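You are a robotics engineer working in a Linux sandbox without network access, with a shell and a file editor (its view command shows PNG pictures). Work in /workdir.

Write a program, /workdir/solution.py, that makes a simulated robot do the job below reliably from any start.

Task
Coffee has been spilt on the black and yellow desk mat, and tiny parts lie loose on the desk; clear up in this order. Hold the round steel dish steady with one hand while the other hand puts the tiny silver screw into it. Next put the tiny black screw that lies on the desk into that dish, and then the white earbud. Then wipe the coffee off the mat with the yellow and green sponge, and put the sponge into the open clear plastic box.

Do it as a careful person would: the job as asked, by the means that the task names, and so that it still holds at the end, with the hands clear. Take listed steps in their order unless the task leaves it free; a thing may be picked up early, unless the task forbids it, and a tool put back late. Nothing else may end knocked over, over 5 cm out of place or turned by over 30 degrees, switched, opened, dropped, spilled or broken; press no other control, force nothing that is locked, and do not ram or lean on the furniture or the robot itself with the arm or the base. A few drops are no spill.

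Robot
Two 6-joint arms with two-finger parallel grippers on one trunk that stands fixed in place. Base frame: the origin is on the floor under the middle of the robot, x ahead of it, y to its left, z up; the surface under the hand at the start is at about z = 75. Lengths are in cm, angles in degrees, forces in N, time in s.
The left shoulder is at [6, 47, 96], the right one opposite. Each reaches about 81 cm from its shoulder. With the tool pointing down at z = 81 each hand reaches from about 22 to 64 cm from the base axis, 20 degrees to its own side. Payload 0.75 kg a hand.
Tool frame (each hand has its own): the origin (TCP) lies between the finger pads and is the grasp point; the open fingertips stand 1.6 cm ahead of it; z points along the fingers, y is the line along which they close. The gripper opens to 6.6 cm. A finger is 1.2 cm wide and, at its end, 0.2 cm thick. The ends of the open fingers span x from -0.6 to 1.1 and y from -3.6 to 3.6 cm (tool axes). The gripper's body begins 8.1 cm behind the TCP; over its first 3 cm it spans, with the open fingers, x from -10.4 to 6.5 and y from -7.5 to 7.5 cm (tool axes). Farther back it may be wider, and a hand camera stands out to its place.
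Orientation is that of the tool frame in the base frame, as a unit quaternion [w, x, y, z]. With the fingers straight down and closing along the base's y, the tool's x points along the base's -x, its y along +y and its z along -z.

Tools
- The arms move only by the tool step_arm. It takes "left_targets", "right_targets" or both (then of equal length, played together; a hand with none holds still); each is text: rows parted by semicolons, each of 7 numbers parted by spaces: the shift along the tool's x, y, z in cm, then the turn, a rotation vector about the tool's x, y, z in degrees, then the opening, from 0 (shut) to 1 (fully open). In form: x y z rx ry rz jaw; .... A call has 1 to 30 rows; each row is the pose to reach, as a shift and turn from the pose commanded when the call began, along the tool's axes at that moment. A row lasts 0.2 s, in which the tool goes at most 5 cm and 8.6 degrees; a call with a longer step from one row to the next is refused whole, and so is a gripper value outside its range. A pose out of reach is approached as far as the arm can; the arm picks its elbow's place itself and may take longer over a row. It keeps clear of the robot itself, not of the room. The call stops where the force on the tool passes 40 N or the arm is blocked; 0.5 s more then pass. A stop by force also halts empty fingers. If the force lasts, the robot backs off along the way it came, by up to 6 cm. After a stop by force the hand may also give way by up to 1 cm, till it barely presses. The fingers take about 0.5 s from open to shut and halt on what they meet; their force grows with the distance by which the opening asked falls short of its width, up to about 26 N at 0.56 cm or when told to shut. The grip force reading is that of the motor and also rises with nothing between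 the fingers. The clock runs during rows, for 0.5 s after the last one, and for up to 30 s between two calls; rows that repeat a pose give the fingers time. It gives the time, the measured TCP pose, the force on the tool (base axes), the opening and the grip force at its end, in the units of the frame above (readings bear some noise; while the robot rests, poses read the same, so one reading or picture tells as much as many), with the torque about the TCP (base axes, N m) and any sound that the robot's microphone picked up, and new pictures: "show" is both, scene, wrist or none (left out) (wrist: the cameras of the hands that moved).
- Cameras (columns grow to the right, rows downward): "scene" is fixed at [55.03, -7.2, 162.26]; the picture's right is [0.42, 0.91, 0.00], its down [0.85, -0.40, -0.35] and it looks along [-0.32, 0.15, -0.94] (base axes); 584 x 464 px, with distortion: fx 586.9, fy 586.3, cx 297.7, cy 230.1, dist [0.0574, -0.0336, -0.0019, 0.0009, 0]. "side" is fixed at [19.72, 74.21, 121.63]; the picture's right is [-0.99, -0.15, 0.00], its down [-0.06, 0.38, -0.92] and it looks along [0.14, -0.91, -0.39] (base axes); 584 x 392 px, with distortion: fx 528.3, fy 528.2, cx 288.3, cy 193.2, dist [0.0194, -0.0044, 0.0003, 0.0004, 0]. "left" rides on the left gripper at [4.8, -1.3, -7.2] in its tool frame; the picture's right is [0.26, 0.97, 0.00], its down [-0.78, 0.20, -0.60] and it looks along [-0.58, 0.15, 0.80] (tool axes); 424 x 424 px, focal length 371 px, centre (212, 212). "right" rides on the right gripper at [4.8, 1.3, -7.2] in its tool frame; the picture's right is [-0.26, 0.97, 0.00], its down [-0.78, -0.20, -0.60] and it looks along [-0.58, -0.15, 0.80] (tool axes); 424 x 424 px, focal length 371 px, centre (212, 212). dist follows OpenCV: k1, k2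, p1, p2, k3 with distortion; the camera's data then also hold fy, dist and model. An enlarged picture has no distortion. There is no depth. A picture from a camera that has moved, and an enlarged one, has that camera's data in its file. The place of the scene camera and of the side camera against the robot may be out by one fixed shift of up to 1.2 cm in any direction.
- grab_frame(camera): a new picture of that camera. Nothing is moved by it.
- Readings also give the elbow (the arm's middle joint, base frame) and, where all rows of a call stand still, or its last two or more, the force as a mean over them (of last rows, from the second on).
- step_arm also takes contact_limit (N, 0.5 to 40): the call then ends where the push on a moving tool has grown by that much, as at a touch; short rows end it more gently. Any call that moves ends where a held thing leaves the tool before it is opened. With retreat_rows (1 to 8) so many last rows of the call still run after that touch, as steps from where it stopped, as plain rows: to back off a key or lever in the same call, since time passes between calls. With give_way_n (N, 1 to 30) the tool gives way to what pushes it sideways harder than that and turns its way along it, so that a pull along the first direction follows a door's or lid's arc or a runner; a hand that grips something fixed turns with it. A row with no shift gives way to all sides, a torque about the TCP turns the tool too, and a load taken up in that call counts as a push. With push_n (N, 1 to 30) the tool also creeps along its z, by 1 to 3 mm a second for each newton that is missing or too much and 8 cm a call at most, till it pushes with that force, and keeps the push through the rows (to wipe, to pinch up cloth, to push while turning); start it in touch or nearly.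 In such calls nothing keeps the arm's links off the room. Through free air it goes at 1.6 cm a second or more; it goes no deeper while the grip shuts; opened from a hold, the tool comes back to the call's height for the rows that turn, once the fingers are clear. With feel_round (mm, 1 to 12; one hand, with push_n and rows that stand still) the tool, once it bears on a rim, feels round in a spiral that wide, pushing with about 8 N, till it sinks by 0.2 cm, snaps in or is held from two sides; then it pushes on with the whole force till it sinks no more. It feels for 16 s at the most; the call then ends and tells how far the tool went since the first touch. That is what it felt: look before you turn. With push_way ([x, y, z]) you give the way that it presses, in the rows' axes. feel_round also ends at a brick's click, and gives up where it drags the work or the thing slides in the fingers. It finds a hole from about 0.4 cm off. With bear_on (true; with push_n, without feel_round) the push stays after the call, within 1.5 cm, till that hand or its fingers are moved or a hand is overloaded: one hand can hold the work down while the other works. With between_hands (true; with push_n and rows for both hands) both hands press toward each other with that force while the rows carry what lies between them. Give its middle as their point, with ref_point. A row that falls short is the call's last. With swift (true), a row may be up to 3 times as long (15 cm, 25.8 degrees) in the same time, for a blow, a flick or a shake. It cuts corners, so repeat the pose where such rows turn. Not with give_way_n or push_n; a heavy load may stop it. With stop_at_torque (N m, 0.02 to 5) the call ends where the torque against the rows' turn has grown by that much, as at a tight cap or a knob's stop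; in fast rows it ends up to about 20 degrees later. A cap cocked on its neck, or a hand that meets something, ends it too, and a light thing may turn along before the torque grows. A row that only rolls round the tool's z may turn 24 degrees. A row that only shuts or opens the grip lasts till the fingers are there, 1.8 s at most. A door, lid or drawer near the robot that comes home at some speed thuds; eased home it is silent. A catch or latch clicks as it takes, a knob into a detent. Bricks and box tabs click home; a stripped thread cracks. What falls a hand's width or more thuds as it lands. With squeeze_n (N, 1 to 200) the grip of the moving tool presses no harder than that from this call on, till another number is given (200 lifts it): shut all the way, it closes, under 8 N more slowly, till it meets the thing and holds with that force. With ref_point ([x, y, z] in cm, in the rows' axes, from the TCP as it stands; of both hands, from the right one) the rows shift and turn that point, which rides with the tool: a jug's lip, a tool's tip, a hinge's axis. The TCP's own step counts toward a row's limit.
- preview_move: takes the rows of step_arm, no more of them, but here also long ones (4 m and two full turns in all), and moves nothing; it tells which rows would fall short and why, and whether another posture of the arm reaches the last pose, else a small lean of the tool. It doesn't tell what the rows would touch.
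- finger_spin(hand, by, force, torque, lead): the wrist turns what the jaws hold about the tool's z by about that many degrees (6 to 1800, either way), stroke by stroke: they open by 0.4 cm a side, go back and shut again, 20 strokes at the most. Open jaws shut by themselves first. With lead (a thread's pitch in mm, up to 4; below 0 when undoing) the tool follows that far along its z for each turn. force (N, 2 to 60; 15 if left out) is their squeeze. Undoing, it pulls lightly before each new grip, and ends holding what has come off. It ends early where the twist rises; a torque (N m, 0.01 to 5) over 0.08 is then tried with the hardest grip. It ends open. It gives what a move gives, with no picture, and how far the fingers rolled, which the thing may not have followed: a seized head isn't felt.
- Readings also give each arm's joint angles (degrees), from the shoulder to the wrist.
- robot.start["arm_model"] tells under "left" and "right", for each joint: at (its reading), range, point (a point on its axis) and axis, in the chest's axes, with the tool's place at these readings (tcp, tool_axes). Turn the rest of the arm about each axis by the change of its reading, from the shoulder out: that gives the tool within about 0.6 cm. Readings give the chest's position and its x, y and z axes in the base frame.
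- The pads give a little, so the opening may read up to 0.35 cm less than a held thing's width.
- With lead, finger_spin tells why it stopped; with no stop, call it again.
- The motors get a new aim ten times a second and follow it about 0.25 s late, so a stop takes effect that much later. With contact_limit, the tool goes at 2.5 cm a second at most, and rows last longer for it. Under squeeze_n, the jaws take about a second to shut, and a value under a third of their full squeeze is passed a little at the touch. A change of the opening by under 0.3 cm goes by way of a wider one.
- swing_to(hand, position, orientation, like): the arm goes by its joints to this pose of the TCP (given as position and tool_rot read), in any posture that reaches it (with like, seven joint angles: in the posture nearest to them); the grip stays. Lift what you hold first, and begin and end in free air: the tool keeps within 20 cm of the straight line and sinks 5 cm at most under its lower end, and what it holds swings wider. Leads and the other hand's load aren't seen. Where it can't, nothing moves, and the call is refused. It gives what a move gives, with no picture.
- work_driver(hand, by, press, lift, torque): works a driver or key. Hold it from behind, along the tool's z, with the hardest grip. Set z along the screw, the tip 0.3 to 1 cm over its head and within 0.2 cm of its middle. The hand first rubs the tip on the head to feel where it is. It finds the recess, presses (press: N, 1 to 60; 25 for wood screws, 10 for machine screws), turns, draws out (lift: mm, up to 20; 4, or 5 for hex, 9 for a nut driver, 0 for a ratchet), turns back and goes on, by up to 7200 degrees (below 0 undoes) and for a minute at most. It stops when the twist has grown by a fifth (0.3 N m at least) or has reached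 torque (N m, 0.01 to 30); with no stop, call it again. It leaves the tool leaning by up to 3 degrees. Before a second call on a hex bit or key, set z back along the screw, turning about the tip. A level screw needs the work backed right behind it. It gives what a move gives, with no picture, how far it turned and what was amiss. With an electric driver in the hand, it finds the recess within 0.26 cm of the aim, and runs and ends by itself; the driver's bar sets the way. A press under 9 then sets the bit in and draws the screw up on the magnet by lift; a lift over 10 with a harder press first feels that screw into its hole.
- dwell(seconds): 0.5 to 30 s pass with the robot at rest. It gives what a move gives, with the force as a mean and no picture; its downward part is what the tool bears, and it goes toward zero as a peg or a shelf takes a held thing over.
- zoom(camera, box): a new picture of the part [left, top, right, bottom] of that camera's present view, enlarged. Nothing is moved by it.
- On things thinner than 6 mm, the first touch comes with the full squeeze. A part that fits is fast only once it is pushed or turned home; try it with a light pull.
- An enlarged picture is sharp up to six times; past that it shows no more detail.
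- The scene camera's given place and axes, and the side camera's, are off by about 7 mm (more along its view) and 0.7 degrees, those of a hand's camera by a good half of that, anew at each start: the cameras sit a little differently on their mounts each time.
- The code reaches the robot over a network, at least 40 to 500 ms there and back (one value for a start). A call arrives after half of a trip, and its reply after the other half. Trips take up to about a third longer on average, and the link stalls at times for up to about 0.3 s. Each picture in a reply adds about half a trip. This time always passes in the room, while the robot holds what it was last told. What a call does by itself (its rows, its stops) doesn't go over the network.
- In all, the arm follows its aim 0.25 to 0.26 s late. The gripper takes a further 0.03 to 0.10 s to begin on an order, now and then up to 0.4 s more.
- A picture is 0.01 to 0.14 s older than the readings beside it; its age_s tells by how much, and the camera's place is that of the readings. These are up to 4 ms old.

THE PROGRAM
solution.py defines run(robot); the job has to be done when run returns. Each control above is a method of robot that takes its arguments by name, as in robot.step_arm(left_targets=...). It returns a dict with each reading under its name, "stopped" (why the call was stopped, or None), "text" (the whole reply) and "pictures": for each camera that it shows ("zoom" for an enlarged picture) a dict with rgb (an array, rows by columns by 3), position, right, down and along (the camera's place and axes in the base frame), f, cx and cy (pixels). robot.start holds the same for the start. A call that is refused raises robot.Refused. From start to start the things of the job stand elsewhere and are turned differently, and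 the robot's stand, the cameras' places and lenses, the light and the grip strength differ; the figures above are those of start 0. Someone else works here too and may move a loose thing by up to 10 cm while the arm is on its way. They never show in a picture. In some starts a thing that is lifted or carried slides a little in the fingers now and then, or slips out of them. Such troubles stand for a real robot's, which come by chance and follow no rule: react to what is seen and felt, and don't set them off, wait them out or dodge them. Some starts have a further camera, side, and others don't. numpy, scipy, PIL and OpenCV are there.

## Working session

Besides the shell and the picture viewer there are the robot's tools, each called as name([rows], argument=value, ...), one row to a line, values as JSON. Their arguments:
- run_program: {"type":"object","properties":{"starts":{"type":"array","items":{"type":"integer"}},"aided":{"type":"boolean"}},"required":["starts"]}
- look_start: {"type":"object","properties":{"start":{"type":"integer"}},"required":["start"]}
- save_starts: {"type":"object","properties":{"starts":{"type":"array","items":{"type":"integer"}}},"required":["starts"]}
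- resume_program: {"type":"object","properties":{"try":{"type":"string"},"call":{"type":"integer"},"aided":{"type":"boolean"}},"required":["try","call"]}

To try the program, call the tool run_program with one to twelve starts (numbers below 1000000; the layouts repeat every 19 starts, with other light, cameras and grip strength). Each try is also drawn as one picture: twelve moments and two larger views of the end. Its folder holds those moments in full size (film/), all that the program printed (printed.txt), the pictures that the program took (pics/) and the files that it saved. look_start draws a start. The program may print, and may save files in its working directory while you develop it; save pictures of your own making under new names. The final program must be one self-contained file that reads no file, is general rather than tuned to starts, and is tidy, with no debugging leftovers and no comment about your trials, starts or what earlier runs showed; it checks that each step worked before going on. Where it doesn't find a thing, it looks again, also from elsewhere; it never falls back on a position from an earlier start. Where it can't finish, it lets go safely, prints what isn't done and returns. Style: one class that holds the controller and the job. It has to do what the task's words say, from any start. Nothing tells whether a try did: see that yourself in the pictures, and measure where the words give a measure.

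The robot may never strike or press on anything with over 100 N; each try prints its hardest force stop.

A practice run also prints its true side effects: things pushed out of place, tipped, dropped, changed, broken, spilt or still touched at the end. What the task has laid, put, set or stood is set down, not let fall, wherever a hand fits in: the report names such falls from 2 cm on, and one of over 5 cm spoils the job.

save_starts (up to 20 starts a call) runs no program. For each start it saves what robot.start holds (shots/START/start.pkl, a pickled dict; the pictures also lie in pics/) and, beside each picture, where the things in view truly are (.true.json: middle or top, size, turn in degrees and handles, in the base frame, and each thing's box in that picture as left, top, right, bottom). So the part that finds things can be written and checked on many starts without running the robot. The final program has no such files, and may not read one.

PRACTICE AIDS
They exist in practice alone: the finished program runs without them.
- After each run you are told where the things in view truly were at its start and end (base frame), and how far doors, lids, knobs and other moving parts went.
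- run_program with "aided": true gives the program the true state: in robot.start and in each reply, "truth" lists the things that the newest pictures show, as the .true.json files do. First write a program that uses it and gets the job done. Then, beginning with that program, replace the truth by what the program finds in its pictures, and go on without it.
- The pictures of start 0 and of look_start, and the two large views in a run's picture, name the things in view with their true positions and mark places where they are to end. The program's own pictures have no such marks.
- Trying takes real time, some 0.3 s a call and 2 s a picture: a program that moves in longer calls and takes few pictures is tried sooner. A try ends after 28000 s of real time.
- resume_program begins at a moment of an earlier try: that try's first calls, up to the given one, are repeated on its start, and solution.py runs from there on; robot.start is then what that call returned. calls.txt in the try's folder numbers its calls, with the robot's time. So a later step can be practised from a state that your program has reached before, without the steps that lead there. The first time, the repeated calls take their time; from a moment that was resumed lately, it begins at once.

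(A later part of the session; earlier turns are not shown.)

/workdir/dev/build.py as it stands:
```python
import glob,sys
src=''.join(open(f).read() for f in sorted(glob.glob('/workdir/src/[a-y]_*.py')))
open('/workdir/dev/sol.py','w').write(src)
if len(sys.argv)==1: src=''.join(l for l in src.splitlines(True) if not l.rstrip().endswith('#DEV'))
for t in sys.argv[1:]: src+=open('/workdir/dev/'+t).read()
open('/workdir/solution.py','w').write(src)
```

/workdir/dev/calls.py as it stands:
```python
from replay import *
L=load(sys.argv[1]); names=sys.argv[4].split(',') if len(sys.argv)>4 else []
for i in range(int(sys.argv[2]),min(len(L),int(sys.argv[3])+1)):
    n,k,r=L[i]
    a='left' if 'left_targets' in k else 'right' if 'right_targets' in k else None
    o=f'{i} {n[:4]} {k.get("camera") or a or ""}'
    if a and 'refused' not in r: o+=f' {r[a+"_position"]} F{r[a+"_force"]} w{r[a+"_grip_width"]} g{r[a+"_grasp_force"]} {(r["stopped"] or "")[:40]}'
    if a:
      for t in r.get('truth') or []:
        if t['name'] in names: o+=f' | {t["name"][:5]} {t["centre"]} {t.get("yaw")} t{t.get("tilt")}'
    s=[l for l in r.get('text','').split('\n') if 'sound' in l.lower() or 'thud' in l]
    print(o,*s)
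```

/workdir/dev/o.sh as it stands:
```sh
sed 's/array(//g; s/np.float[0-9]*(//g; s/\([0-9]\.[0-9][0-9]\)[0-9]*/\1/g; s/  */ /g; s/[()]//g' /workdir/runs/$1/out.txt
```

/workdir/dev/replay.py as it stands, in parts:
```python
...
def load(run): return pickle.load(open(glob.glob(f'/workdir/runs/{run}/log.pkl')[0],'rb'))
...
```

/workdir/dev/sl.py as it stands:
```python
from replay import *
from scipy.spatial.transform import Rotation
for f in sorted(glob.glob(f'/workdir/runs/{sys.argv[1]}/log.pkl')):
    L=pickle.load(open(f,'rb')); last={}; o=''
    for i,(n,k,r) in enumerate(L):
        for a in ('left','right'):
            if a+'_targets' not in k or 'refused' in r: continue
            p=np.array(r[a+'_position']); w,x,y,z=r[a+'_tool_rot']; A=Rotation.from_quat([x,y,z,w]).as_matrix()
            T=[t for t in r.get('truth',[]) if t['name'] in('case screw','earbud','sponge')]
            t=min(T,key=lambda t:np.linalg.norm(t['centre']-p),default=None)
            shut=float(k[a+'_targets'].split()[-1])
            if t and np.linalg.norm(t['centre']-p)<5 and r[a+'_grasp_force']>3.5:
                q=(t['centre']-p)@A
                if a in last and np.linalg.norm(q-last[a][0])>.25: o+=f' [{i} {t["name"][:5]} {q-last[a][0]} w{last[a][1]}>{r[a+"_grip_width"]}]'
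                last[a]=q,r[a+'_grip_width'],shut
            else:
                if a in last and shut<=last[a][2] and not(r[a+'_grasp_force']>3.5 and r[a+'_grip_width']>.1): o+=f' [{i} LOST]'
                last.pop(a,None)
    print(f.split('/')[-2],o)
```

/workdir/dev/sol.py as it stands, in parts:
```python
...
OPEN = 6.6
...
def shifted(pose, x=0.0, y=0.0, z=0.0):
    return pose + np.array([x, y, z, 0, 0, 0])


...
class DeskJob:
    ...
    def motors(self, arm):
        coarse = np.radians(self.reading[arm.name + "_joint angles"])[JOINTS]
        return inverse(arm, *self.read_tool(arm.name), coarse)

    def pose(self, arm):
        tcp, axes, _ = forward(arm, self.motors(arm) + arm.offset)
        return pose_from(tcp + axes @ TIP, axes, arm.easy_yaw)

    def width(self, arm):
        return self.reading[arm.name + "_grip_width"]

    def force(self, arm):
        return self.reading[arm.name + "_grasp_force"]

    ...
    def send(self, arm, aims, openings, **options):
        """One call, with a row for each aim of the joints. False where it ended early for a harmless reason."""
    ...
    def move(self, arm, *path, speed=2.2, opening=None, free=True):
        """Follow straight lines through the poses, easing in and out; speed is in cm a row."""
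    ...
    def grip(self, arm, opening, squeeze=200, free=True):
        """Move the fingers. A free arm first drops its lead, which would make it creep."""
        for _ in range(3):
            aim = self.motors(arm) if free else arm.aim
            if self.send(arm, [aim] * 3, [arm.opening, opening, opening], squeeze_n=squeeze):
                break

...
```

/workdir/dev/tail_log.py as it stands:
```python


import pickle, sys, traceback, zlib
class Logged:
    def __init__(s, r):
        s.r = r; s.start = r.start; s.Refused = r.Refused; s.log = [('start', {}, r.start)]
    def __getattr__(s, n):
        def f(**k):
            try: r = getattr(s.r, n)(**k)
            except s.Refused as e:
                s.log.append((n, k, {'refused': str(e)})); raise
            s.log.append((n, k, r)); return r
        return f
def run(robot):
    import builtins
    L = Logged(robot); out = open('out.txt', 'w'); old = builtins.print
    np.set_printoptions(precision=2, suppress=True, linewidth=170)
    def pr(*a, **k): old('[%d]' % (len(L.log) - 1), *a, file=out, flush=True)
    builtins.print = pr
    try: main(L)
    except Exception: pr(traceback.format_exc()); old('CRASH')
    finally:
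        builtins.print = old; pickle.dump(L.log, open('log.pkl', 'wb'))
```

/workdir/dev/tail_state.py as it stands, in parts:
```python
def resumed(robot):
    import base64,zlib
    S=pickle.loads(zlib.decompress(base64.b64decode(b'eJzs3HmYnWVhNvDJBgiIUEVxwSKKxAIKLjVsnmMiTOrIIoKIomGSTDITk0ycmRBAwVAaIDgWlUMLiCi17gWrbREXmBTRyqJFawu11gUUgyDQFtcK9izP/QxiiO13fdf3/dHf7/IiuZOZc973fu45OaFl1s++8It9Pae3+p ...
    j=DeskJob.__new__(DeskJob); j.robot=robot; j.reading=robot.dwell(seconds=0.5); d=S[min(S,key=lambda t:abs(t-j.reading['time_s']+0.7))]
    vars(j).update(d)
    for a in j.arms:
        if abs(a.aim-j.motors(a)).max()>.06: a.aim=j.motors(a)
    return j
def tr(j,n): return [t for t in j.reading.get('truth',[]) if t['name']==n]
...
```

run_program(starts=[169203,710657,80469,319522,148723,618807,949441,561600,589940,813240], aided=true)

```text
start 169203: the program ran to its end; ended at 532 s after 235 calls; force stops 0; side effects: none; picture: runs/034_start169203/film.png
truly, at the start (base frame, cm): steel parts dish middle [41.0, -4.0, 77.1], turned -90.0 degrees; case screw middle [31.4, 3.6, 75.3], turned -51.0 degrees; parts dish top [41.0, -4.0, 76.4], turned -90.0 degrees; case screw middle [43.3, 5.8, 75.3], turned -31.0 degrees; earbud middle [39.6, -19.0, 76.1], turned 117.0 degrees; sponge middle [35.0, 13.1, 76.6]; screw tub top [50.0, 11.0, 75.4], turned -90.0 degrees; parts box middle [50.0, 11.0, 78.0], turned -90.0 degrees; video adapter cover middle [34.3, 42.9, 77.6], turned -37.0 degrees; soldering iron middle [62.2, -7.8, 78.8], turned -90.0 degrees; iron stand middle [62.2, -8.3, 77.3], turned -90.0 degrees; opened home computer middle [45.3, 51.0, 78.9], turned -37.0 degrees; circuit board middle [60.6, -23.2, 76.0], turned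 -86.0 degrees; soldering station switch middle [68.7, 4.6, 82.0], turned to -0.0 degrees (shut 0.0, open 44.0); circuit board middle [60.6, -32.2, 76.0], turned -114.0 degrees; temperature dial middle [68.8, 6.6, 78.1], turned to 0.0 degrees (shut 0.0, open 270.0)
truly, at the end (base frame, cm): steel parts dish middle [41.2, -3.9, 77.1], turned -92.0 degrees; case screw middle [41.3, -4.3, 76.7], turned -54.0 degrees; parts dish top [41.2, -3.9, 76.4], turned -92.0 degrees; case screw middle [39.1, -2.2, 76.7], turned -55.0 degrees; earbud middle [39.1, -5.8, 77.5], turned 116.0 degrees; sponge middle [50.0, 10.6, 77.0]; screw tub top [50.0, 11.0, 75.4], turned -90.0 degrees; video adapter cover middle [34.3, 42.9, 77.6], turned -37.0 degrees; opened home computer middle [45.3, 51.0, 78.9], turned -37.0 degrees; desk mat middle [49.9, 65.0, 75.1], turned -90.0 degrees; memory chip middle [57.9, -48.9, 75.3], turned -102.0 degrees; memory chip middle [58.4, -43.8, 75.3], turned -66.0 degrees; solder wick middle [59.4, -38.6, 75.4], turned -115.0 degrees; memory chip middle [62.2, -46.2, 75.3], turned -128.0 degrees
truly, parts that move: soldering station switch turns from 0 (shut) to 44 (open) degrees: -0 at the start, -0 to -0 on the way, -0 at the end; temperature dial turns from 0 (shut) to 270 (open) degrees: 0 at the start, 0 to 0 on the way, 0 at the end; right key slides from 0 (shut) to 4 (open) mm: -0 at the start, -0 to -0 on the way, -0 at the end; down key slides from 0 (shut) to 4 (open) mm: -0 at the start, -0 to -0 on the way, -0 at the end; left key slides from 0 (shut) to 4 (open) mm: -0 at the start, -0 to -0 on the way, -0 at the end

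start 710657: the program ran to its end; ended at 369 s after 174 calls; force stops 0; side effects: none; picture: runs/034_start710657/film.png
truly, at the start (base frame, cm): steel parts dish middle [35.8, -5.2, 77.1], turned -88.0 degrees; case screw middle [32.3, 5.0, 75.3], turned -10.0 degrees; parts dish top [35.8, -5.2, 76.4], turned -88.0 degrees; case screw middle [45.9, 0.1, 75.3], turned -25.0 degrees; earbud middle [48.0, -6.5, 76.1], turned -28.0 degrees; sponge middle [37.9, 14.1, 76.6]; screw tub top [50.0, 11.0, 75.4], turned -90.0 degrees; parts box middle [50.0, 11.0, 78.0], turned -90.0 degrees; video adapter cover middle [34.3, 42.9, 77.6], turned -37.0 degrees; soldering iron middle [62.2, -7.8, 78.8], turned -90.0 degrees; opened home computer middle [45.3, 51.0, 78.9], turned -37.0 degrees; iron stand middle [62.2, -8.3, 77.3], turned -90.0 degrees; circuit board middle [60.6, -23.2, 76.0], turned -86.0 degrees; soldering station switch middle [68.7, 4.6, 82.0], turned to -0.0 degrees (shut 0.0, open 44.0); temperature dial middle [68.8, 6.6, 78.1], turned to 0.0 degrees (shut 0.0, open 270.0); iron cord middle [69.7, 15.1, 75.5]
truly, at the end (base frame, cm): steel parts dish middle [35.2, -5.2, 77.1], turned -82.0 degrees; case screw middle [36.4, -5.1, 76.6], turned -47.0 degrees; parts dish top [35.2, -5.2, 76.4], turned -82.0 degrees; case screw middle [37.5, -6.7, 76.7], turned 22.0 degrees; earbud middle [32.7, -7.6, 77.5], turned -48.0 degrees; sponge middle [49.9, 10.4, 77.0]; screw tub top [50.0, 11.0, 75.4], turned -90.0 degrees; video adapter cover middle [34.3, 42.9, 77.6], turned -37.0 degrees; opened home computer middle [45.3, 51.0, 78.9], turned -37.0 degrees; desk mat middle [49.9, 65.0, 75.1], turned -90.0 degrees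; memory chip middle [57.9, -48.9, 75.3], turned -102.0 degrees; memory chip middle [58.4, -43.8, 75.3], turned -66.0 degrees; solder wick middle [59.4, -38.6, 75.4], turned -115.0 degrees; memory chip middle [62.2, -46.2, 75.3], turned -128.0 degrees
truly, parts that move: soldering station switch turns from 0 (shut) to 44 (open) degrees: -0 at the start, -0 to -0 on the way, -0 at the end; temperature dial turns from 0 (shut) to 270 (open) degrees: 0 at the start, 0 to 0 on the way, 0 at the end; right key slides from 0 (shut) to 4 (open) mm: -0 at the start, -0 to -0 on the way, -0 at the end; down key slides from 0 (shut) to 4 (open) mm: -0 at the start, -0 to -0 on the way, -0 at the end; left key slides from 0 (shut) to 4 (open) mm: -0 at the start, -0 to -0 on the way, -0 at the end

start 80469: the program ran to its end; ended at 399 s after 174 calls; force stops 0; side effects: none; picture: runs/034_start80469/film.png
truly, at the start (base frame, cm): steel parts dish middle [41.0, -4.0, 77.1], turned -90.0 degrees; case screw middle [31.3, -4.7, 75.3], turned -169.0 degrees; parts dish top [41.0, -4.0, 76.4], turned -90.0 degrees; case screw middle [32.7, 6.2, 75.3], turned -137.0 degrees; earbud middle [53.4, -20.7, 76.1], turned -121.0 degrees; sponge middle [38.1, 13.4, 76.6]; screw tub top [50.0, 11.0, 75.4], turned -90.0 degrees; parts box middle [50.0, 11.0, 78.0], turned -90.0 degrees; soldering iron middle [62.2, -7.8, 78.8], turned -90.0 degrees; circuit board middle [60.6, -23.2, 76.0], turned -86.0 degrees; iron stand middle [62.2, -8.3, 77.3], turned -90.0 degrees; circuit board middle [60.6, -32.2, 76.0], turned -114.0 degrees; soldering station switch middle [68.7, 4.6, 82.0], turned to -0.0 degrees (shut 0.0, open 44.0); video adapter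 cover middle [34.3, 42.9, 77.6], turned -37.0 degrees; circuit board middle [68.4, -24.6, 76.0], turned -59.0 degrees; solder wick middle [59.4, -38.6, 75.4], turned -115.0 degrees
truly, at the end (base frame, cm): steel parts dish middle [41.2, -3.8, 77.1], turned -94.0 degrees; case screw middle [40.7, -4.8, 76.7], turned -109.0 degrees; parts dish top [41.2, -3.8, 76.4], turned -94.0 degrees; case screw middle [42.2, -6.5, 76.7], turned -139.0 degrees; earbud middle [39.1, -5.8, 77.5], turned -122.0 degrees; sponge middle [50.0, 10.3, 77.0]; screw tub top [50.0, 11.0, 75.4], turned -90.0 degrees; opened home computer middle [45.3, 51.0, 78.9], turned -37.0 degrees; desk mat middle [49.9, 65.0, 75.1], turned -90.0 degrees; memory chip middle [57.9, -48.9, 75.3], turned -102.0 degrees; memory chip middle [58.4, -43.8, 75.3], turned -66.0 degrees; solder wick middle [59.4, -38.6, 75.4], turned -115.0 degrees; memory chip middle [62.2, -46.2, 75.3], turned -128.0 degrees
truly, parts that move: soldering station switch turns from 0 (shut) to 44 (open) degrees: -0 at the start, -0 to -0 on the way, -0 at the end; right key slides from 0 (shut) to 4 (open) mm: -0 at the start, -0 to -0 on the way, -0 at the end; down key slides from 0 (shut) to 4 (open) mm: -0 at the start, -0 to -0 on the way, -0 at the end; temperature dial turns from 0 (shut) to 270 (open) degrees: 0 at the start, 0 to 0 on the way, 0 at the end; left key slides from 0 (shut) to 4 (open) mm: -0 at the start, -0 to -0 on the way, -0 at the end; end key slides from 0 (shut) to 4 (open) mm: -0 at the start, -0 to -0 on the way, -0 at the end; up key slides from 0 (shut) to 4 (open) mm: -0 at the start, -0 to -0 on the way, -0 at the end; fume fan switch turns from 0 (shut) to 44 (open) degrees: -0 at the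 start, -0 to -0 on the way, -0 at the end

start 319522: the program ran to its end; ended at 413 s after 174 calls; force stops 0; side effects: none; picture: runs/034_start319522/film.png
truly, at the start (base frame, cm): steel parts dish middle [41.0, -4.0, 77.1], turned -90.0 degrees; case screw middle [33.2, 5.5, 75.3], turned -43.0 degrees; parts dish top [41.0, -4.0, 76.4], turned -90.0 degrees; case screw middle [43.1, 7.8, 75.3], turned 28.0 degrees; earbud middle [33.2, -16.2, 76.1], turned 139.0 degrees; sponge middle [34.8, 13.7, 76.6]; screw tub top [50.0, 11.0, 75.4], turned -90.0 degrees; parts box middle [50.0, 11.0, 78.0], turned -90.0 degrees; video adapter cover middle [34.3, 42.9, 77.6], turned -37.0 degrees; soldering iron middle [62.2, -7.8, 78.8], turned -90.0 degrees
truly, at the end (base frame, cm): steel parts dish middle [41.1, -3.8, 77.1], turned -91.0 degrees; case screw middle [42.0, -4.2, 76.6], turned -55.0 degrees; parts dish top [41.1, -3.8, 76.4], turned -91.0 degrees; case screw middle [38.9, -1.2, 76.7], turned 101.0 degrees; earbud middle [39.1, -5.9, 77.5], turned 139.0 degrees; sponge middle [50.0, 10.9, 77.0]; screw tub top [50.0, 11.0, 75.4], turned -90.0 degrees; video adapter cover middle [34.3, 42.9, 77.6], turned -37.0 degrees; opened home computer middle [45.3, 51.0, 78.9], turned -37.0 degrees; desk mat middle [49.9, 65.0, 75.1], turned -90.0 degrees; memory chip middle [57.9, -48.9, 75.3], turned -102.0 degrees; memory chip middle [58.4, -43.8, 75.3], turned -66.0 degrees; solder wick middle [59.4, -38.6, 75.4], turned -115.0 degrees; memory chip middle [62.2, -46.2, 75.3], turned -128.0 degrees
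truly, parts that move: soldering station switch turns from 0 (shut) to 44 (open) degrees: -0 at the start, -0 to -0 on the way, -0 at the end; right key slides from 0 (shut) to 4 (open) mm: -0 at the start, -0 to -0 on the way, -0 at the end; down key slides from 0 (shut) to 4 (open) mm: -0 at the start, -0 to -0 on the way, -0 at the end; temperature dial turns from 0 (shut) to 270 (open) degrees: 0 at the start, 0 to 0 on the way, 0 at the end; left key slides from 0 (shut) to 4 (open) mm: -0 at the start, -0 to -0 on the way, -0 at the end; second ctrl key slides from 0 (shut) to 4 (open) mm: -0 at the start, -0 to -0 on the way, -0 at the end

start 148723: the program ran to its end; ended at 384 s after 181 calls; force stops 0; side effects: none; picture: runs/034_start148723/film.png
truly, at the start (base frame, cm): steel parts dish middle [41.0, -4.0, 77.1], turned -90.0 degrees; case screw middle [35.2, 6.9, 75.3], turned -30.0 degrees; parts dish top [41.0, -4.0, 76.4], turned -90.0 degrees; case screw middle [42.9, 8.7, 75.3], turned 175.0 degrees; earbud middle [43.2, -19.1, 76.1], turned -99.0 degrees; sponge middle [36.2, 13.1, 76.6]; screw tub top [50.0, 11.0, 75.4], turned -90.0 degrees; parts box middle [50.0, 11.0, 78.0], turned -90.0 degrees; video adapter cover middle [34.3, 42.9, 77.6], turned -37.0 degrees; opened home computer middle [45.3, 51.0, 78.9], turned -37.0 degrees; soldering station switch middle [68.7, 4.6, 82.0], turned to -0.0 degrees (shut 0.0, open 44.0); soldering iron middle [62.2, -7.8, 78.8], turned -90.0 degrees
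truly, at the end (base frame, cm): steel parts dish middle [41.1, -4.0, 77.1], turned -91.0 degrees; case screw middle [41.0, -4.7, 76.7], turned -93.0 degrees; parts dish top [41.1, -4.0, 76.4], turned -91.0 degrees; case screw middle [38.5, -1.7, 76.7], turned 142.0 degrees; earbud middle [39.0, -5.9, 77.5], turned -98.0 degrees; sponge middle [50.0, 10.1, 77.0]; screw tub top [50.0, 11.0, 75.4], turned -90.0 degrees; video adapter cover middle [34.3, 42.9, 77.6], turned -37.0 degrees; opened home computer middle [45.3, 51.0, 78.9], turned -37.0 degrees; desk mat middle [49.9, 65.0, 75.1], turned -90.0 degrees; memory chip middle [57.9, -48.9, 75.3], turned -102.0 degrees; memory chip middle [58.4, -43.8, 75.3], turned -66.0 degrees; solder wick middle [59.4, -38.6, 75.4], turned -115.0 degrees; memory chip middle [62.2, -46.2, 75.3], turned -128.0 degrees
truly, parts that move: soldering station switch turns from 0 (shut) to 44 (open) degrees: -0 at the start, -0 to -0 on the way, -0 at the end; right key slides from 0 (shut) to 4 (open) mm: -0 at the start, -0 to -0 on the way, -0 at the end; down key slides from 0 (shut) to 4 (open) mm: -0 at the start, -0 to -0 on the way, -0 at the end; temperature dial turns from 0 (shut) to 270 (open) degrees: 0 at the start, 0 to 0 on the way, 0 at the end; left key slides from 0 (shut) to 4 (open) mm: -0 at the start, -0 to -0 on the way, -0 at the end; fume fan switch turns from 0 (shut) to 44 (open) degrees: -0 at the start, -0 to -0 on the way, -0 at the end

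start 618807: the program ran to its end; ended at 383 s after 175 calls; force stops 0; side effects: none; picture: runs/034_start618807/film.png
truly, at the start (base frame, cm): steel parts dish middle [46.0, 1.0, 77.1], turned -90.0 degrees; case screw middle [41.7, 11.7, 75.3], turned -173.0 degrees; parts dish top [46.0, 1.0, 76.4], turned -90.0 degrees; case screw middle [44.6, 11.1, 75.3], turned 164.0 degrees; earbud middle [45.6, -24.4, 76.1], turned -28.0 degrees; sponge middle [41.9, 18.4, 76.6]; screw tub top [55.0, 16.0, 75.4], turned -90.0 degrees; parts box middle [55.0, 16.0, 78.0], turned -90.0 degrees; video adapter cover middle [39.3, 47.9, 77.6], turned -37.0 degrees
truly, at the end (base frame, cm): steel parts dish middle [45.9, 0.9, 77.1], turned -90.0 degrees; case screw middle [45.5, 1.2, 76.7], turned 159.0 degrees; parts dish top [45.9, 0.9, 76.4], turned -90.0 degrees; case screw middle [45.8, 3.4, 76.7], turned 136.0 degrees; earbud middle [46.1, -2.0, 77.5], turned -12.0 degrees; sponge middle [55.0, 15.5, 77.0]; screw tub top [55.0, 16.0, 75.4], turned -90.0 degrees; video adapter cover middle [39.3, 47.9, 77.6], turned -37.0 degrees; opened home computer middle [50.3, 56.0, 78.9], turned -37.0 degrees; desk mat middle [54.9, 70.0, 75.1], turned -90.0 degrees
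truly, parts that move: soldering station switch turns from 0 (shut) to 44 (open) degrees: -0 at the start, -0 to -0 on the way, -0 at the end; temperature dial turns from 0 (shut) to 270 (open) degrees: 0 at the start, 0 to 0 on the way, 0 at the end; right key slides from 0 (shut) to 4 (open) mm: -0 at the start, -0 to -0 on the way, -0 at the end; down key slides from 0 (shut) to 4 (open) mm: -0 at the start, -0 to -0 on the way, -0 at the end; left key slides from 0 (shut) to 4 (open) mm: -0 at the start, -0 to -0 on the way, -0 at the end

start 949441: the program ran to its end; ended at 409 s after 173 calls; force stops 0; side effects: none; picture: runs/034_start949441/film.png
truly, at the start (base frame, cm): steel parts dish middle [41.0, -4.0, 77.1], turned -90.0 degrees; case screw middle [37.3, 7.3, 75.3], turned -98.0 degrees; parts dish top [41.0, -4.0, 76.4], turned -90.0 degrees; case screw middle [40.5, 5.6, 75.3], turned -9.0 degrees; earbud middle [41.3, -19.5, 76.1], turned 106.0 degrees; sponge middle [36.5, 13.1, 76.6]; screw tub top [50.0, 11.0, 75.4], turned -90.0 degrees; parts box middle [50.0, 11.0, 78.0], turned -90.0 degrees; video adapter cover middle [34.3, 42.9, 77.6], turned -37.0 degrees; soldering iron middle [62.2, -7.8, 78.8], turned -90.0 degrees; circuit board middle [60.6, -23.2, 76.0], turned -86.0 degrees; iron stand middle [62.2, -8.2, 77.3], turned -90.0 degrees; circuit board middle [60.6, -32.2, 76.0], turned -114.0 degrees; opened home computer middle [45.3, 51.0, 78.9], turned -37.0 degrees; soldering station switch middle [68.7, 4.6, 82.0], turned to -0.0 degrees (shut 0.0, open 44.0)
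truly, at the end (base frame, cm): steel parts dish middle [41.1, -4.0, 77.1], turned -90.0 degrees; case screw middle [41.4, -4.2, 76.7], turned -31.0 degrees; parts dish top [41.1, -4.0, 76.4], turned -90.0 degrees; case screw middle [41.5, -1.5, 76.7], turned -27.0 degrees; earbud middle [39.0, -5.9, 77.5], turned 107.0 degrees; sponge middle [50.0, 10.5, 77.0]; screw tub top [50.0, 11.0, 75.4], turned -90.0 degrees; video adapter cover middle [34.3, 42.9, 77.6], turned -37.0 degrees; opened home computer middle [45.3, 51.0, 78.9], turned -37.0 degrees; desk mat middle [49.9, 65.0, 75.1], turned -90.0 degrees; memory chip middle [57.9, -48.9, 75.3], turned -102.0 degrees; memory chip middle [58.4, -43.8, 75.3], turned -66.0 degrees; solder wick middle [59.5, -38.5, 75.4], turned -115.0 degrees; memory chip middle [62.2, -46.2, 75.3], turned -128.0 degrees; circuit board middle [60.6, -32.2, 76.0], turned -114.0 degrees
truly, parts that move: soldering station switch turns from 0 (shut) to 44 (open) degrees: -0 at the start, -0 to -0 on the way, -0 at the end; right key slides from 0 (shut) to 4 (open) mm: -0 at the start, -0 to -0 on the way, -0 at the end; down key slides from 0 (shut) to 4 (open) mm: -0 at the start, -0 to -0 on the way, -0 at the end; temperature dial turns from 0 (shut) to 270 (open) degrees: 0 at the start, 0 to 0 on the way, 0 at the end; left key slides from 0 (shut) to 4 (open) mm: -0 at the start, -0 to -0 on the way, -0 at the end; computer select key slides from 0 (shut) to 4 (open) mm: -0 at the start, -0 to -0 on the way, -0 at the end

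start 561600: the program ran to its end; ended at 384 s after 173 calls; force stops 0; side effects: none; picture: runs/034_start561600/film.png
truly, at the start (base frame, cm): steel parts dish middle [46.0, -9.0, 77.1], turned -90.0 degrees; case screw middle [36.3, -9.9, 75.3], turned 143.0 degrees; parts dish top [46.0, -9.0, 76.4], turned -90.0 degrees; case screw middle [43.8, 1.9, 75.3], turned 76.0 degrees; earbud middle [49.2, -35.2, 76.1], turned -88.0 degrees; sponge middle [43.2, 8.1, 76.6]; screw tub top [55.0, 6.0, 75.4], turned -90.0 degrees; parts box middle [55.0, 6.0, 78.0], turned -90.0 degrees; video adapter cover middle [39.3, 37.9, 77.6], turned -37.0 degrees; soldering iron middle [67.2, -12.8, 78.8], turned -90.0 degrees; circuit board middle [65.6, -28.2, 76.0], turned -86.0 degrees; iron stand middle [67.2, -13.2, 77.3], turned -90.0 degrees; circuit board middle [65.6, -37.2, 76.0], turned -114.0 degrees; opened home computer middle [50.3, 46.0, 78.9], turned -37.0 degrees; solder wick middle [64.5, -43.5, 75.4], turned -115.0 degrees; circuit board middle [73.4, -29.6, 76.0], turned -59.0 degrees
truly, at the end (base frame, cm): steel parts dish middle [46.1, -9.1, 77.1], turned -91.0 degrees; case screw middle [45.4, -8.5, 76.7], turned 137.0 degrees; parts dish top [46.1, -9.1, 76.4], turned -91.0 degrees; case screw middle [48.2, -10.6, 76.7], turned 50.0 degrees; earbud middle [43.8, -11.0, 77.5], turned -89.0 degrees; sponge middle [55.0, 5.3, 77.0]; screw tub top [55.0, 6.0, 75.4], turned -90.0 degrees; video adapter cover middle [39.3, 37.9, 77.6], turned -37.0 degrees; opened home computer middle [50.3, 46.0, 78.9], turned -37.0 degrees; desk mat middle [54.9, 60.0, 75.1], turned -90.0 degrees; memory chip middle [63.4, -48.8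, 75.3], turned -66.0 degrees; memory chip middle [62.9, -53.9, 75.3], turned -102.0 degrees
truly, parts that move: right key slides from 0 (shut) to 4 (open) mm: -0 at the start, -0 to -0 on the way, -0 at the end; down key slides from 0 (shut) to 4 (open) mm: -0 at the start, -0 to -0 on the way, -0 at the end; left key slides from 0 (shut) to 4 (open) mm: -0 at the start, -0 to -0 on the way, -0 at the end; second ctrl key slides from 0 (shut) to 4 (open) mm: -0 at the start, -0 to -0 on the way, -0 at the end; end key slides from 0 (shut) to 4 (open) mm: -0 at the start, -0 to -0 on the way, -0 at the end; soldering station switch turns from 0 (shut) to 44 (open) degrees: -0 at the start, -0 to -0 on the way, -0 at the end; temperature dial turns from 0 (shut) to 270 (open) degrees: 0 at the start, 0 to 0 on the way, 0 at the end

start 589940: the program ran to its end; ended at 361 s after 173 calls; force stops 0; side effects: none; picture: runs/034_start589940/film.png
truly, at the start (base frame, cm): steel parts dish middle [41.0, -4.0, 77.1], turned -90.0 degrees; case screw middle [38.4, 6.8, 75.3], turned 74.0 degrees; parts dish top [41.0, -4.0, 76.4], turned -90.0 degrees; case screw middle [42.1, 5.8, 75.3], turned -83.0 degrees; earbud middle [51.5, -14.3, 76.1], turned 85.0 degrees; sponge middle [34.0, 15.2, 76.6]; screw tub top [49.5, 12.2, 75.4], turned 0.0 degrees; video adapter cover middle [34.3, 42.9, 77.6], turned -37.0 degrees; parts box middle [49.5, 12.2, 78.0], turned 0.0 degrees; soldering iron middle [62.2, -7.8, 78.8], turned -90.0 degrees; opened home computer middle [45.3, 51.0, 78.9], turned -37.0 degrees; iron stand middle [62.2, -8.2, 77.3], turned -90.0 degrees; circuit board middle [60.6, -23.2, 76.0], turned -86.0 degrees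; soldering station switch middle [68.7, 4.6, 82.0], turned to -0.0 degrees (shut 0.0, open 44.0); circuit board middle [60.6, -32.2, 76.0], turned -114.0 degrees; temperature dial middle [68.8, 6.6, 78.1], turned to 0.0 degrees (shut 0.0, open 270.0)
truly, at the end (base frame, cm): steel parts dish middle [41.0, -4.0, 77.1], turned -90.0 degrees; case screw middle [40.7, -3.6, 76.7], turned 141.0 degrees; parts dish top [41.0, -4.0, 76.4], turned -90.0 degrees; case screw middle [39.3, -3.4, 76.6], turned -49.0 degrees; earbud middle [39.0, -6.1, 77.5], turned 85.0 degrees; sponge middle [50.0, 12.4, 77.0]; screw tub top [49.5, 12.2, 75.4], turned -1.0 degrees; video adapter cover middle [34.3, 42.9, 77.6], turned -37.0 degrees; opened home computer middle [45.3, 51.0, 78.9], turned -37.0 degrees; desk mat middle [49.9, 65.0, 75.1], turned -90.0 degrees; memory chip middle [57.9, -48.9, 75.3], turned -102.0 degrees; memory chip middle [58.4, -43.8, 75.3], turned -66.0 degrees; solder wick middle [59.5, -38.5, 75.4], turned -115.0 degrees; memory chip middle [62.2, -46.2, 75.3], turned -128.0 degrees; circuit board middle [60.6, -32.2, 76.0], turned -114.0 degrees
truly, parts that move: soldering station switch turns from 0 (shut) to 44 (open) degrees: -0 at the start, -0 to -0 on the way, -0 at the end; temperature dial turns from 0 (shut) to 270 (open) degrees: 0 at the start, 0 to 0 on the way, 0 at the end; right key slides from 0 (shut) to 4 (open) mm: -0 at the start, -0 to -0 on the way, -0 at the end; down key slides from 0 (shut) to 4 (open) mm: -0 at the start, -0 to -0 on the way, -0 at the end; left key slides from 0 (shut) to 4 (open) mm: -0 at the start, -0 to -0 on the way, -0 at the end; second ctrl key slides from 0 (shut) to 4 (open) mm: -0 at the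 start, -0 to -0 on the way, -0 at the end

start 813240: the program ran to its end; ended at 407 s after 175 calls; force stops 0; side effects: none; picture: runs/034_start813240/film.png
truly, at the start (base frame, cm): steel parts dish middle [41.0, -4.0, 77.1], turned -90.0 degrees; case screw middle [31.7, 4.6, 75.3], turned -114.0 degrees; parts dish top [41.0, -4.0, 76.4], turned -90.0 degrees; case screw middle [38.4, 5.7, 75.3], turned -122.0 degrees; earbud middle [37.6, -14.8, 76.1], turned 36.0 degrees; sponge middle [39.2, 13.9, 76.6]; screw tub top [50.0, 11.0, 75.4], turned -90.0 degrees; parts box middle [50.0, 11.0, 78.0], turned -90.0 degrees; video adapter cover middle [34.3, 42.9, 77.6], turned -37.0 degrees; soldering iron middle [62.2, -7.8, 78.8], turned -90.0 degrees; opened home computer middle [45.3, 51.0, 78.9], turned -37.0 degrees; iron stand middle [62.2, -8.2, 77.3], turned -90.0 degrees; circuit board middle [60.6, -23.2, 76.0], turned -86.0 degrees; soldering station switch middle [68.7, 4.6, 82.0], turned to -0.0 degrees (shut 0.0, open 44.0); circuit board middle [60.6, -32.2, 76.0], turned -114.0 degrees; iron cord middle [69.7, 15.1, 75.5]
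truly, at the end (base frame, cm): steel parts dish middle [41.0, -4.1, 77.1], turned -90.0 degrees; case screw middle [41.5, -4.3, 76.7], turned -48.0 degrees; parts dish top [41.0, -4.1, 76.4], turned -90.0 degrees; case screw middle [38.7, -2.3, 76.7], turned 163.0 degrees; earbud middle [39.2, -5.8, 77.5], turned 37.0 degrees; sponge middle [50.2, 10.3, 77.0]; screw tub top [50.1, 10.7, 75.4], turned -93.0 degrees; video adapter cover middle [34.3, 42.9, 77.6], turned -37.0 degrees; opened home computer middle [45.3, 51.0, 78.9], turned -37.0 degrees; desk mat middle [49.9, 65.0, 75.1], turned -90.0 degrees; memory chip middle [57.9, -48.9, 75.3], turned -102.0 degrees; memory chip middle [58.4, -43.8, 75.3], turned -66.0 degrees; solder wick middle [59.5, -38.5, 75.4], turned -115.0 degrees; memory chip middle [62.2, -46.2, 75.3], turned -128.0 degrees; circuit board middle [60.6, -32.2, 76.0], turned -114.0 degrees
truly, parts that move: soldering station switch turns from 0 (shut) to 44 (open) degrees: -0 at the start, -0 to -0 on the way, -0 at the end; right key slides from 0 (shut) to 4 (open) mm: -0 at the start, -0 to -0 on the way, -0 at the end; down key slides from 0 (shut) to 4 (open) mm: -0 at the start, -0 to -0 on the way, -0 at the end; temperature dial turns from 0 (shut) to 270 (open) degrees: 0 at the start, 0 to 0 on the way, 0 at the end; left key slides from 0 (shut) to 4 (open) mm: -0 at the start, -0 to -0 on the way, -0 at the end
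```

```bash
cd /workdir/dev; python3 st.py '034*' 2>/dev/null; for r in ../runs/034*; do sh o.sh $(basename $r) | grep -B3 Setback | cut -c1-150; done; python3 sl.py '034*'; sh o.sh 034_start148723 | tail -22 | cut -c1-100
```

```text
034_start148723 silve lx    9 ly   -0 skew  150 op2.0 touch z 0.06 creep x 0.01 y 0.27 dz 0.02 w0.55 
034_start148723 black lx  -16 ly    2 skew   -0 op2.0 touch z 0.13 creep x-0.37 y-0.30 dz-0.04 w0.55 
034_start169203 silve lx   -6 ly    0 skew  180 op2.0 touch z 0.11 creep x-0.33 y 0.17 dz 0.00 w0.55 
034_start169203 black lx  -18 ly   -2 skew -170 op1.3 touch z 0.19 creep x-0.36 y-0.03 dz 0.00 w0.55 
034_start319522 silve lx    0 ly    0 skew -180 op2.0 touch z 0.02 creep x-0.16 y 0.56 dz-0.03 w0.56 
034_start319522 black lx    2 ly    5 skew  -10 op2.0 touch z 0.08 creep x 0.07 y 0.06 dz-0.08 w0.53 
034_start561600 silve lx  -27 ly    0 skew   10 op2.0 touch z 0.06 creep x-0.28 y-0.01 dz-0.01 w0.54 
034_start561600 black lx  -12 ly   -3 skew -170 op2.0 touch z-0.00 creep x-0.30 y 0.02 dz-0.07 w0.52 
034_start589940 silve lx    0 ly    4 skew   10 op2.0 touch z-0.12 creep x-0.30 y 0.14 dz-0.06 w0.54 
034_start589940 black lx    4 ly   -1 skew  170 op2.0 touch z-0.11 creep x-0.11 y 0.03 dz-0.03 w0.54 
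034_start618807 silve lx   -8 ly    4 skew  -10 op1.3 touch z-0.12 creep x-0.26 y-0.13 dz-0.02 w0.57 
034_start618807 black lx   -1 ly  -12 skew   10 op1.3 touch z-0.13 creep x-0.19 y-0.31 dz-0.08 w0.54 
034_start710657 silve lx   -5 ly   -7 skew -180 op2.0 touch z 0.00 creep x-0.21 y-0.24 dz-0.09 w0.54 
034_start710657 black lx    2 ly   16 skew -160 op2.0 touch z 0.11 creep x-0.13 y 0.28 dz-0.21 w0.54 
034_start80469 silve lx    4 ly    1 skew  180 op2.0 touch z-0.00 creep x 0.11 y-0.01 dz-0.03 w0.58 
034_start80469 black lx   -9 ly   -2 skew    0 op2.0 touch z-0.00 creep x-0.33 y-0.10 dz 0.00 w0.54 
034_start813240 silve lx    0 ly    0 skew -180 op2.0 touch z 0.02 creep x-0.18 y-0.05 dz 0.00 w0.58 
034_start813240 black lx    4 ly   -2 skew   10 op2.0 touch z 0.04 creep x 0.23 y-0.24 dz-0.03 w0.54 
034_start949441 silve lx    0 ly    0 skew  180 op2.0 touch z 0.07 creep x-0.08 y-0.12 dz-0.03 w0.55 
034_start949441 black lx    0 ly  -12 skew -170 op1.3 touch z 0.10 creep x-0.12 y-0.42 dz-0.10 w0.59 
[59] follow dish [ 0.01, -0.05], 0, 0.75
[60] clutter inf 0.0
[61] follow dish [ 0.01, -0.05], -2, 0.75
[62] Setback: the silver screw is not in sight
034_start148723  [76 case  [-0.24 -0.16  0.09] w0.55>0.55] [158 spong [ 0.01 -0.13  0.23] w4.41>4.18] [162 spong [-0.03 -0.1  -0.63] w4.01>4.05] [164 spong [-0.01  0.27 -0.36] w4.03>4.05] [165 spong [-0.01 -0.33  0.34] w4.05>4.03] [166 spong [ 0.03  0.31 -0.3 ] w4.03>4.05] [167 spong [ 0.03 -0.09  0.72] w4.05>4.01]
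034_start169203  [136 case  [-0.67 -0.25 -0.44] w0.55>0.55] [163 case  [ 0.7  -0.5   0.08] w0.55>0.51] [213 spong [0.02 0.01 0.34] w4.1>4.1] [214 spong [-0.22 -0.26  0.02] w4.1>4.1] [216 spong [ 0.01 -0.01 -0.58] w4.1>4.13] [217 spong [-0.03 -0.17  0.27] w4.13>4.1] [218 spong [-0.06  0.33 -0.28] w4.1>4.1] [219 spong [ 0.06 -0.31  0.27] w4.1>4.1] [220 spong [-0.03  0.37 -0.29] w4.1>4.1] [221 spong [ 0.1  -0.3   0.64] w4.1>4.1] [222 spong [ 0.6  -0.48  0.05] w4.1>4.1] [227 spong [-0.36  0.18 -0.32] w4.1>4.1]
034_start319522  [104 case  [-0.07  0.49 -0.09] w0.53>0.53] [152 spong [-0.05  0.03  0.43] w4.19>4.15] [153 spong [-0.29  0.19  0.07] w4.15>4.15] [155 spong [ 0.08  0.07 -0.71] w4.15>4.19] [156 spong [-0.06 -0.24  0.39] w4.19>4.19] [157 spong [-0.09  0.33 -0.42] w4.19>4.19] [158 spong [ 0.08 -0.34  0.41] w4.19>4.19] [159 spong [-0.07  0.34 -0.41] w4.19>4.19] [160 spong [-0.02 -0.14  0.81] w4.19>4.15] [161 spong [ 0.28 -0.16 -0.05] w4.15>4.15]
034_start561600  [151 spong [ 0.01 -0.02  0.37] w4.1>4.07] [154 spong [ 0.03  0.08 -0.32] w4.07>4.09] [159 spong [ 0.04 -0.14  0.35] w4.09>4.07]
034_start589940  [151 spong [ 0.02 -0.06  0.38] w4.15>4.11] [154 spong [ 0.11 -0.   -0.47] w4.11>4.15] [156 spong [-0.03  0.2  -0.22] w4.11>4.15] [157 spong [ 0.08 -0.24  0.19] w4.15>4.15] [158 spong [-0.11  0.25 -0.22] w4.15>4.15] [159 spong [ 0.08 -0.26  0.58] w4.15>4.11]
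034_start618807  [77 case  [ 0.51 -0.16  0.27] w0.57>0.57] [103 case  [-0.45 -0.04 -0.25] w0.54>0.54] [128 earbu [-0.26  0.17  0.02] w2.22>2.22] [153 spong [0.   0.16 0.32] w4.05>4.02] [156 spong [ 0.22  0.09 -0.5 ] w4.02>4.05] [158 spong [ 0.01  0.26 -0.07] w4.05>4.05] [159 spong [ 0.04 -0.26  0.13] w4.05>4.05] [160 spong [-0.06  0.23 -0.1 ] w4.05>4.05] [161 spong [-0.15  0.06  0.55] w4.05>4.02] [167 spong [ 0.23 -0.29  0.32] w4.02>4.02]
034_start710657  [78 case  [ 0.49 -0.23  0.15] w0.54>0.54] [152 spong [-0.04 -0.02  0.25] w4.11>4.11] [155 spong [ 0.   -0.04 -0.52] w4.11>4.15] [156 spong [ 0.12 -0.09  0.32] w4.15>4.11] [157 spong [-0.12  0.19 -0.31] w4.11>4.11] [158 spong [ 0.09 -0.26  0.31] w4.11>4.11] [159 spong [-0.12  0.22 -0.29] w4.11>4.11] [160 spong [-0.01  0.07  0.49] w4.11>4.11] [161 spong [ 0.65 -0.34 -0.01] w4.11>4.11] [166 spong [-0.2  -0.21  0.27] w4.11>4.11]
034_start80469  [77 case  [ 0.26  0.52 -0.19] w0.58>0.58] [155 spong [ 0.07  0.03 -0.55] w4.13>4.17] [156 spong [-0.08 -0.09  0.29] w4.17>4.15] [157 spong [-0.03  0.18 -0.3 ] w4.15>4.15] [158 spong [-0.04 -0.27  0.25] w4.15>4.15] [159 spong [ 0.08  0.25 -0.24] w4.15>4.15] [160 spong [ 0.05 -0.21  0.53] w4.15>4.13] [166 spong [-0.14  0.29 -0.22] w4.13>4.13]
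034_start813240  [75 case  [-0.03 -0.1   0.31] w0.54>0.54] [102 case  [ 0.31  0.63 -0.01] w0.54>0.54] [154 spong [-0.39 -0.03  0.04] w4.1>4.1] [162 spong [ 0.45 -0.15 -0.05] w4.1>4.1] [167 spong [ 0.04 -0.3   0.28] w4.1>4.1]
034_start949441  [76 case  [-1.07  0.75  0.23] w0.55>0.55] [103 case  [0.37 0.54 0.16] w0.55>0.55] [151 spong [0.02 0.04 0.26] w4.17>4.17] [152 spong [ 0.41 -0.27  0.08] w4.17>4.17] [154 spong [ 0.11  0.04 -0.56] w4.17>4.17] [155 spong [ 0.04 -0.33  0.31] w4.17>4.17] [156 spong [-0.2   0.38 -0.3 ] w4.17>4.17] [157 spong [ 0.22 -0.31  0.28] w4.17>4.17] [158 spong [-0.19  0.31 -0.31] w4.17>4.17] [159 spong [ 0.08 -0.05  0.64] w4.17>4.17] [160 spong [ 1.32 -0.55 -0.04] w4.17>4.17] [165 spong [-0.43 -0.16  0.02] w4.17>4.17]
[155] carry [ 35.53 12.28 76.6 -0.05 0.09 -82.38] 4.18 5.3 stopped in row 2 left hand: the held thin
[156] carry [ 35.53 12.29 76.61 -0.05 0.09 -82.38] 4.18 5.0 stopped in row 2 left hand: the held thi
[157] carry [ 35.53 12.27 76.63 -0.05 0.09 -82.37] 4.41 5.0 stopped in row 2 left hand: the held thi
[158] carry [ 38.05 19.48 78.55 -0.65 0.78 -26.72] 4.18 5.0 stopped in row 16 left hand: the held th
[159] carry [ 38.05 19.43 78.57 -0.62 0.89 -27.08] 4.43 4.2 stopped in row 2 left hand: the held thi
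[160] carry [ 38.08 19.45 78.57 -0.65 0.78 -26.96] 4.39 4.0 stopped in row 2 left hand: the held thi
[161] carry [39.35 23.01 77.9 -1.01 0.93 -0.09] 4.01 5.9 None
[162] carry [39.12 23.19 76.45 -0.43 0.37 -0.11] 4.05 6.5 None
[163] carry [39.31 28.91 76.69 -0.87 0.95 -0.5 ] 4.03 5.9 None
[164] carry [39.17 23.65 76.33 -0.2 -0.09 -0.11] 4.05 6.2 None
[165] carry [39.28 28.88 76.68 -0.66 0.82 0.07] 4.03 6.2 None
[166] carry [39.19 23.57 76.37 0.03 -0.1 -0.11] 4.05 6.4 None
[167] carry [39.15 23.42 85.29 0.27 -0.24 -0.12] 4.01 5.8 None
[168] carry [ 49.56 9.82 84.67 -0.14 0.01 -90.39] 4.01 5.6 None
[170] cover [0.13, 1.0]
[170] coffee False
[172] follow box [-0.02, -0.07], -1, 0.57
[173] carry [ 49.92 9.54 82.33 0.11 20.06 -90.31] 4.01 5.2 None
[174] carry [ 49.69 9.54 80.94 -0.04 20.25 -90.27] 4.01 5.3 None
[175] let go [-0.07 -0.03 0.04 -0.13 0.25 -0. ] 6.59
[179] boxed [ 0.12, -1.01], 0, 0.78
[181] The desk is cleared.
```

```bash
cd /workdir/dev; python3 calls.py 034_start148723 150 162 sponge | cut -c1-190; python3 - <<'EOF'
from replay import *
L=load('034_start148723')
for i in (153,154,155,158): print(i,L[i][2]['stopped'],L[i][2]['time_s'],[r.split()[-1] for r in L[i][1]['left_targets'].split(';')][:3])
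for f in sorted(glob.glob('/workdir/runs/03[14]*/log.pkl')):
    L=pickle.load(open(f,'rb')); print(f.split('/')[-2][4:],[(i) for i,(n,k,r) in enumerate(L) if r.get('stopped')],end='; ')
EOF
for r in ../runs/03[14]*; do sh o.sh $(basename $r) | grep -A1 "room" | tail -1 | sed 's/.*\]//' | tr '\n' ';' | cut -c1-20 | tr -d '\n'; done
```

```text
150 step left [35.69, 12.21, 78.06] F[-0.6, 0.2, 1.1] w4.45 g4.2 stopped in row 3 (left hand): the held t | spong [35.5, 13.6, 76.6] None tNone
151 step left [35.71, 12.19, 78.08] F[-0.7, 0.3, 0.8] w4.43 g5.2 stopped in row 3 (left hand): the held t | spong [35.5, 13.6, 76.6] None tNone
152 step left [35.74, 12.16, 78.09] F[0.2, 0.8, 0.6] w4.03 g5.8 stopped in row 2 (left hand): the held t | spong [35.5, 13.6, 76.7] None tNone
153 step left [35.77, 12.16, 78.1] F[0.6, 0.0, 0.8] w3.99 g6.6 stopped in row 2 (left hand): the held t | spong [35.6, 13.6, 76.7] None tNone
154 step left [35.77, 12.15, 78.11] F[-0.1, 1.1, 1.4] w4.14 g5.6 stopped in row 2 (left hand): the held t | spong [35.6, 13.5, 76.7] None tNone
155 step left [35.77, 12.15, 78.14] F[-0.1, 0.8, 0.9] w4.18 g5.3 stopped in row 2 (left hand): the held t | spong [35.6, 13.6, 76.7] None tNone
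156 step left [35.77, 12.16, 78.15] F[0.3, 0.6, 0.6] w4.18 g5.0 stopped in row 2 (left hand): the held t | spong [35.6, 13.6, 76.7] None tNone
157 step left [35.77, 12.14, 78.17] F[-1.2, 0.7, -0.1] w4.41 g5.0 stopped in row 2 (left hand): the held t | spong [35.6, 13.6, 76.7] None tNone
158 step left [38.47, 19.55, 80.1] F[-9.8, 8.2, 0.5] w4.18 g5.0 stopped in row 16 (left hand): the held  | spong [37.1, 20.1, 78.4] None tNone
159 step left [38.47, 19.5, 80.12] F[-2.6, 3.7, -0.5] w4.43 g4.2 stopped in row 2 (left hand): the held t | spong [37.1, 20.1, 78.4] None tNone
160 step left [38.5, 19.52, 80.12] F[-1.2, 2.1, 0.8] w4.39 g4.0 stopped in row 2 (left hand): the held t | spong [37.1, 20.1, 78.4] None tNone
161 step left [39.77, 23.24, 79.45] F[12.7, -8.7, -7.0] w4.01 g5.9  | spong [38.2, 23.1, 77.7] None tNone
162 step left [39.56, 23.41, 78.0] F[0.7, 0.3, 9.0] w4.05 g6.5  | spong [38.0, 23.2, 76.9] None tNone
153 stopped in row 2 (left hand): the held thing left the tool; the commanded pose is now the measured one 324.5 ['0.6061', '0.6061', '0.6061']
154 stopped in row 2 (left hand): the held thing left the tool; the commanded pose is now the measured one 325.5 ['0.6061', '0.6061', '0.6061']
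155 stopped in row 2 (left hand): the held thing left the tool; the commanded pose is now the measured one 326.5 ['0.6061', '0.6061', '0.6061']
158 stopped in row 16 (left hand): the held thing left the tool; the commanded pose is now the measured one 331.9 ['0.6061', '0.6061', '0.6061']
start103 [296]; start104 []; start105 [137, 138]; start106 [136, 138]; start108 [136, 137, 138, 139, 140, 141, 142, 143]; start109 [136, 137, 138]; start110 []; start117 [135]; start124 []; start145 []; start148723 [150, 151, 152, 153, 154, 155, 156, 157, 158, 159, 160]; start169203 [210, 211]; start319522 []; start561600 []; start589940 []; start618807 [150, 151]; start710657 []; start80469 []; start813240 [149, 150]; start949441 [];  4.18 5.9 None; 4.14 5.3 None; 4.08 5.3 None; 4.47 4.9 stopped in 4.22 6.0 stopped in 4.08 5.7 None; 4.06 5.3 None; 4.05 6.3 None; 4.13 4.8 None; 4.09 6.3 None; 3.99 6.6 stopped in 4.1 5.7 None; 4.15 5.5 None; 4.07 6.2 None; 4.11 5.0 None; 4.02 4.9 None; 4.11 5.6 None; 4.13 6.2 None; 4.1 6.5 None; 4.17 5.5 None;
```

```bash
cd /workdir/dev; python3 mkres.py 034_start148723:149 | cut -c1-200; cat > tail_x10.py <<'EOF'
def main(robot):
    j=resumed(robot); a=j.left; p=j.pose(a)
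    def st(): return '%.2f/%.1f%s'%(j.width(a),j.force(a),'S'+j.reading['stopped'].split()[3] if j.reading['stopped'] else '')
    def dw(n):
        o=[]
        for _ in range(n): j.reading=robot.dwell(seconds=.5); o.append(st())
        return ' '.join(o)
    for op,sq,ramp in ((4.0,200,0),(4.0,200,1),(0,6,0),(0,8,0),(3.5,200,0),(4.6,200,0)):
        if ramp: j.send(a,[j.motors(a)]*12,list(np.linspace(OPEN,op,10))+[op]*2,squeeze_n=sq)
        else: j.send(a,[j.motors(a)]*3,[OPEN,op,op],squeeze_n=sq)
        o=st()+' dwell '+dw(3)+' | '
        for q in (shifted(p,z=2.5),shifted(p,z=3,y=2),shifted(p,z=2.5),shifted(p,z=.3)):
            for _ in range(4):
                ok=j.move(a,q,speed=1.3); o+=st()+' '
                if ok: break
            o+=', '
        j.grip(a,OPEN); print(op,sq,ramp,o,st(),tr(j,'sponge')[0]['centre']); j.move(a,p,speed=.6)
EOF
python3 build.py tail_log.py tail_state.py tail_x10.py
```

```text
end (150, 'step_arm')
034_start148723:149 320.0 ['dish', 'box']
```

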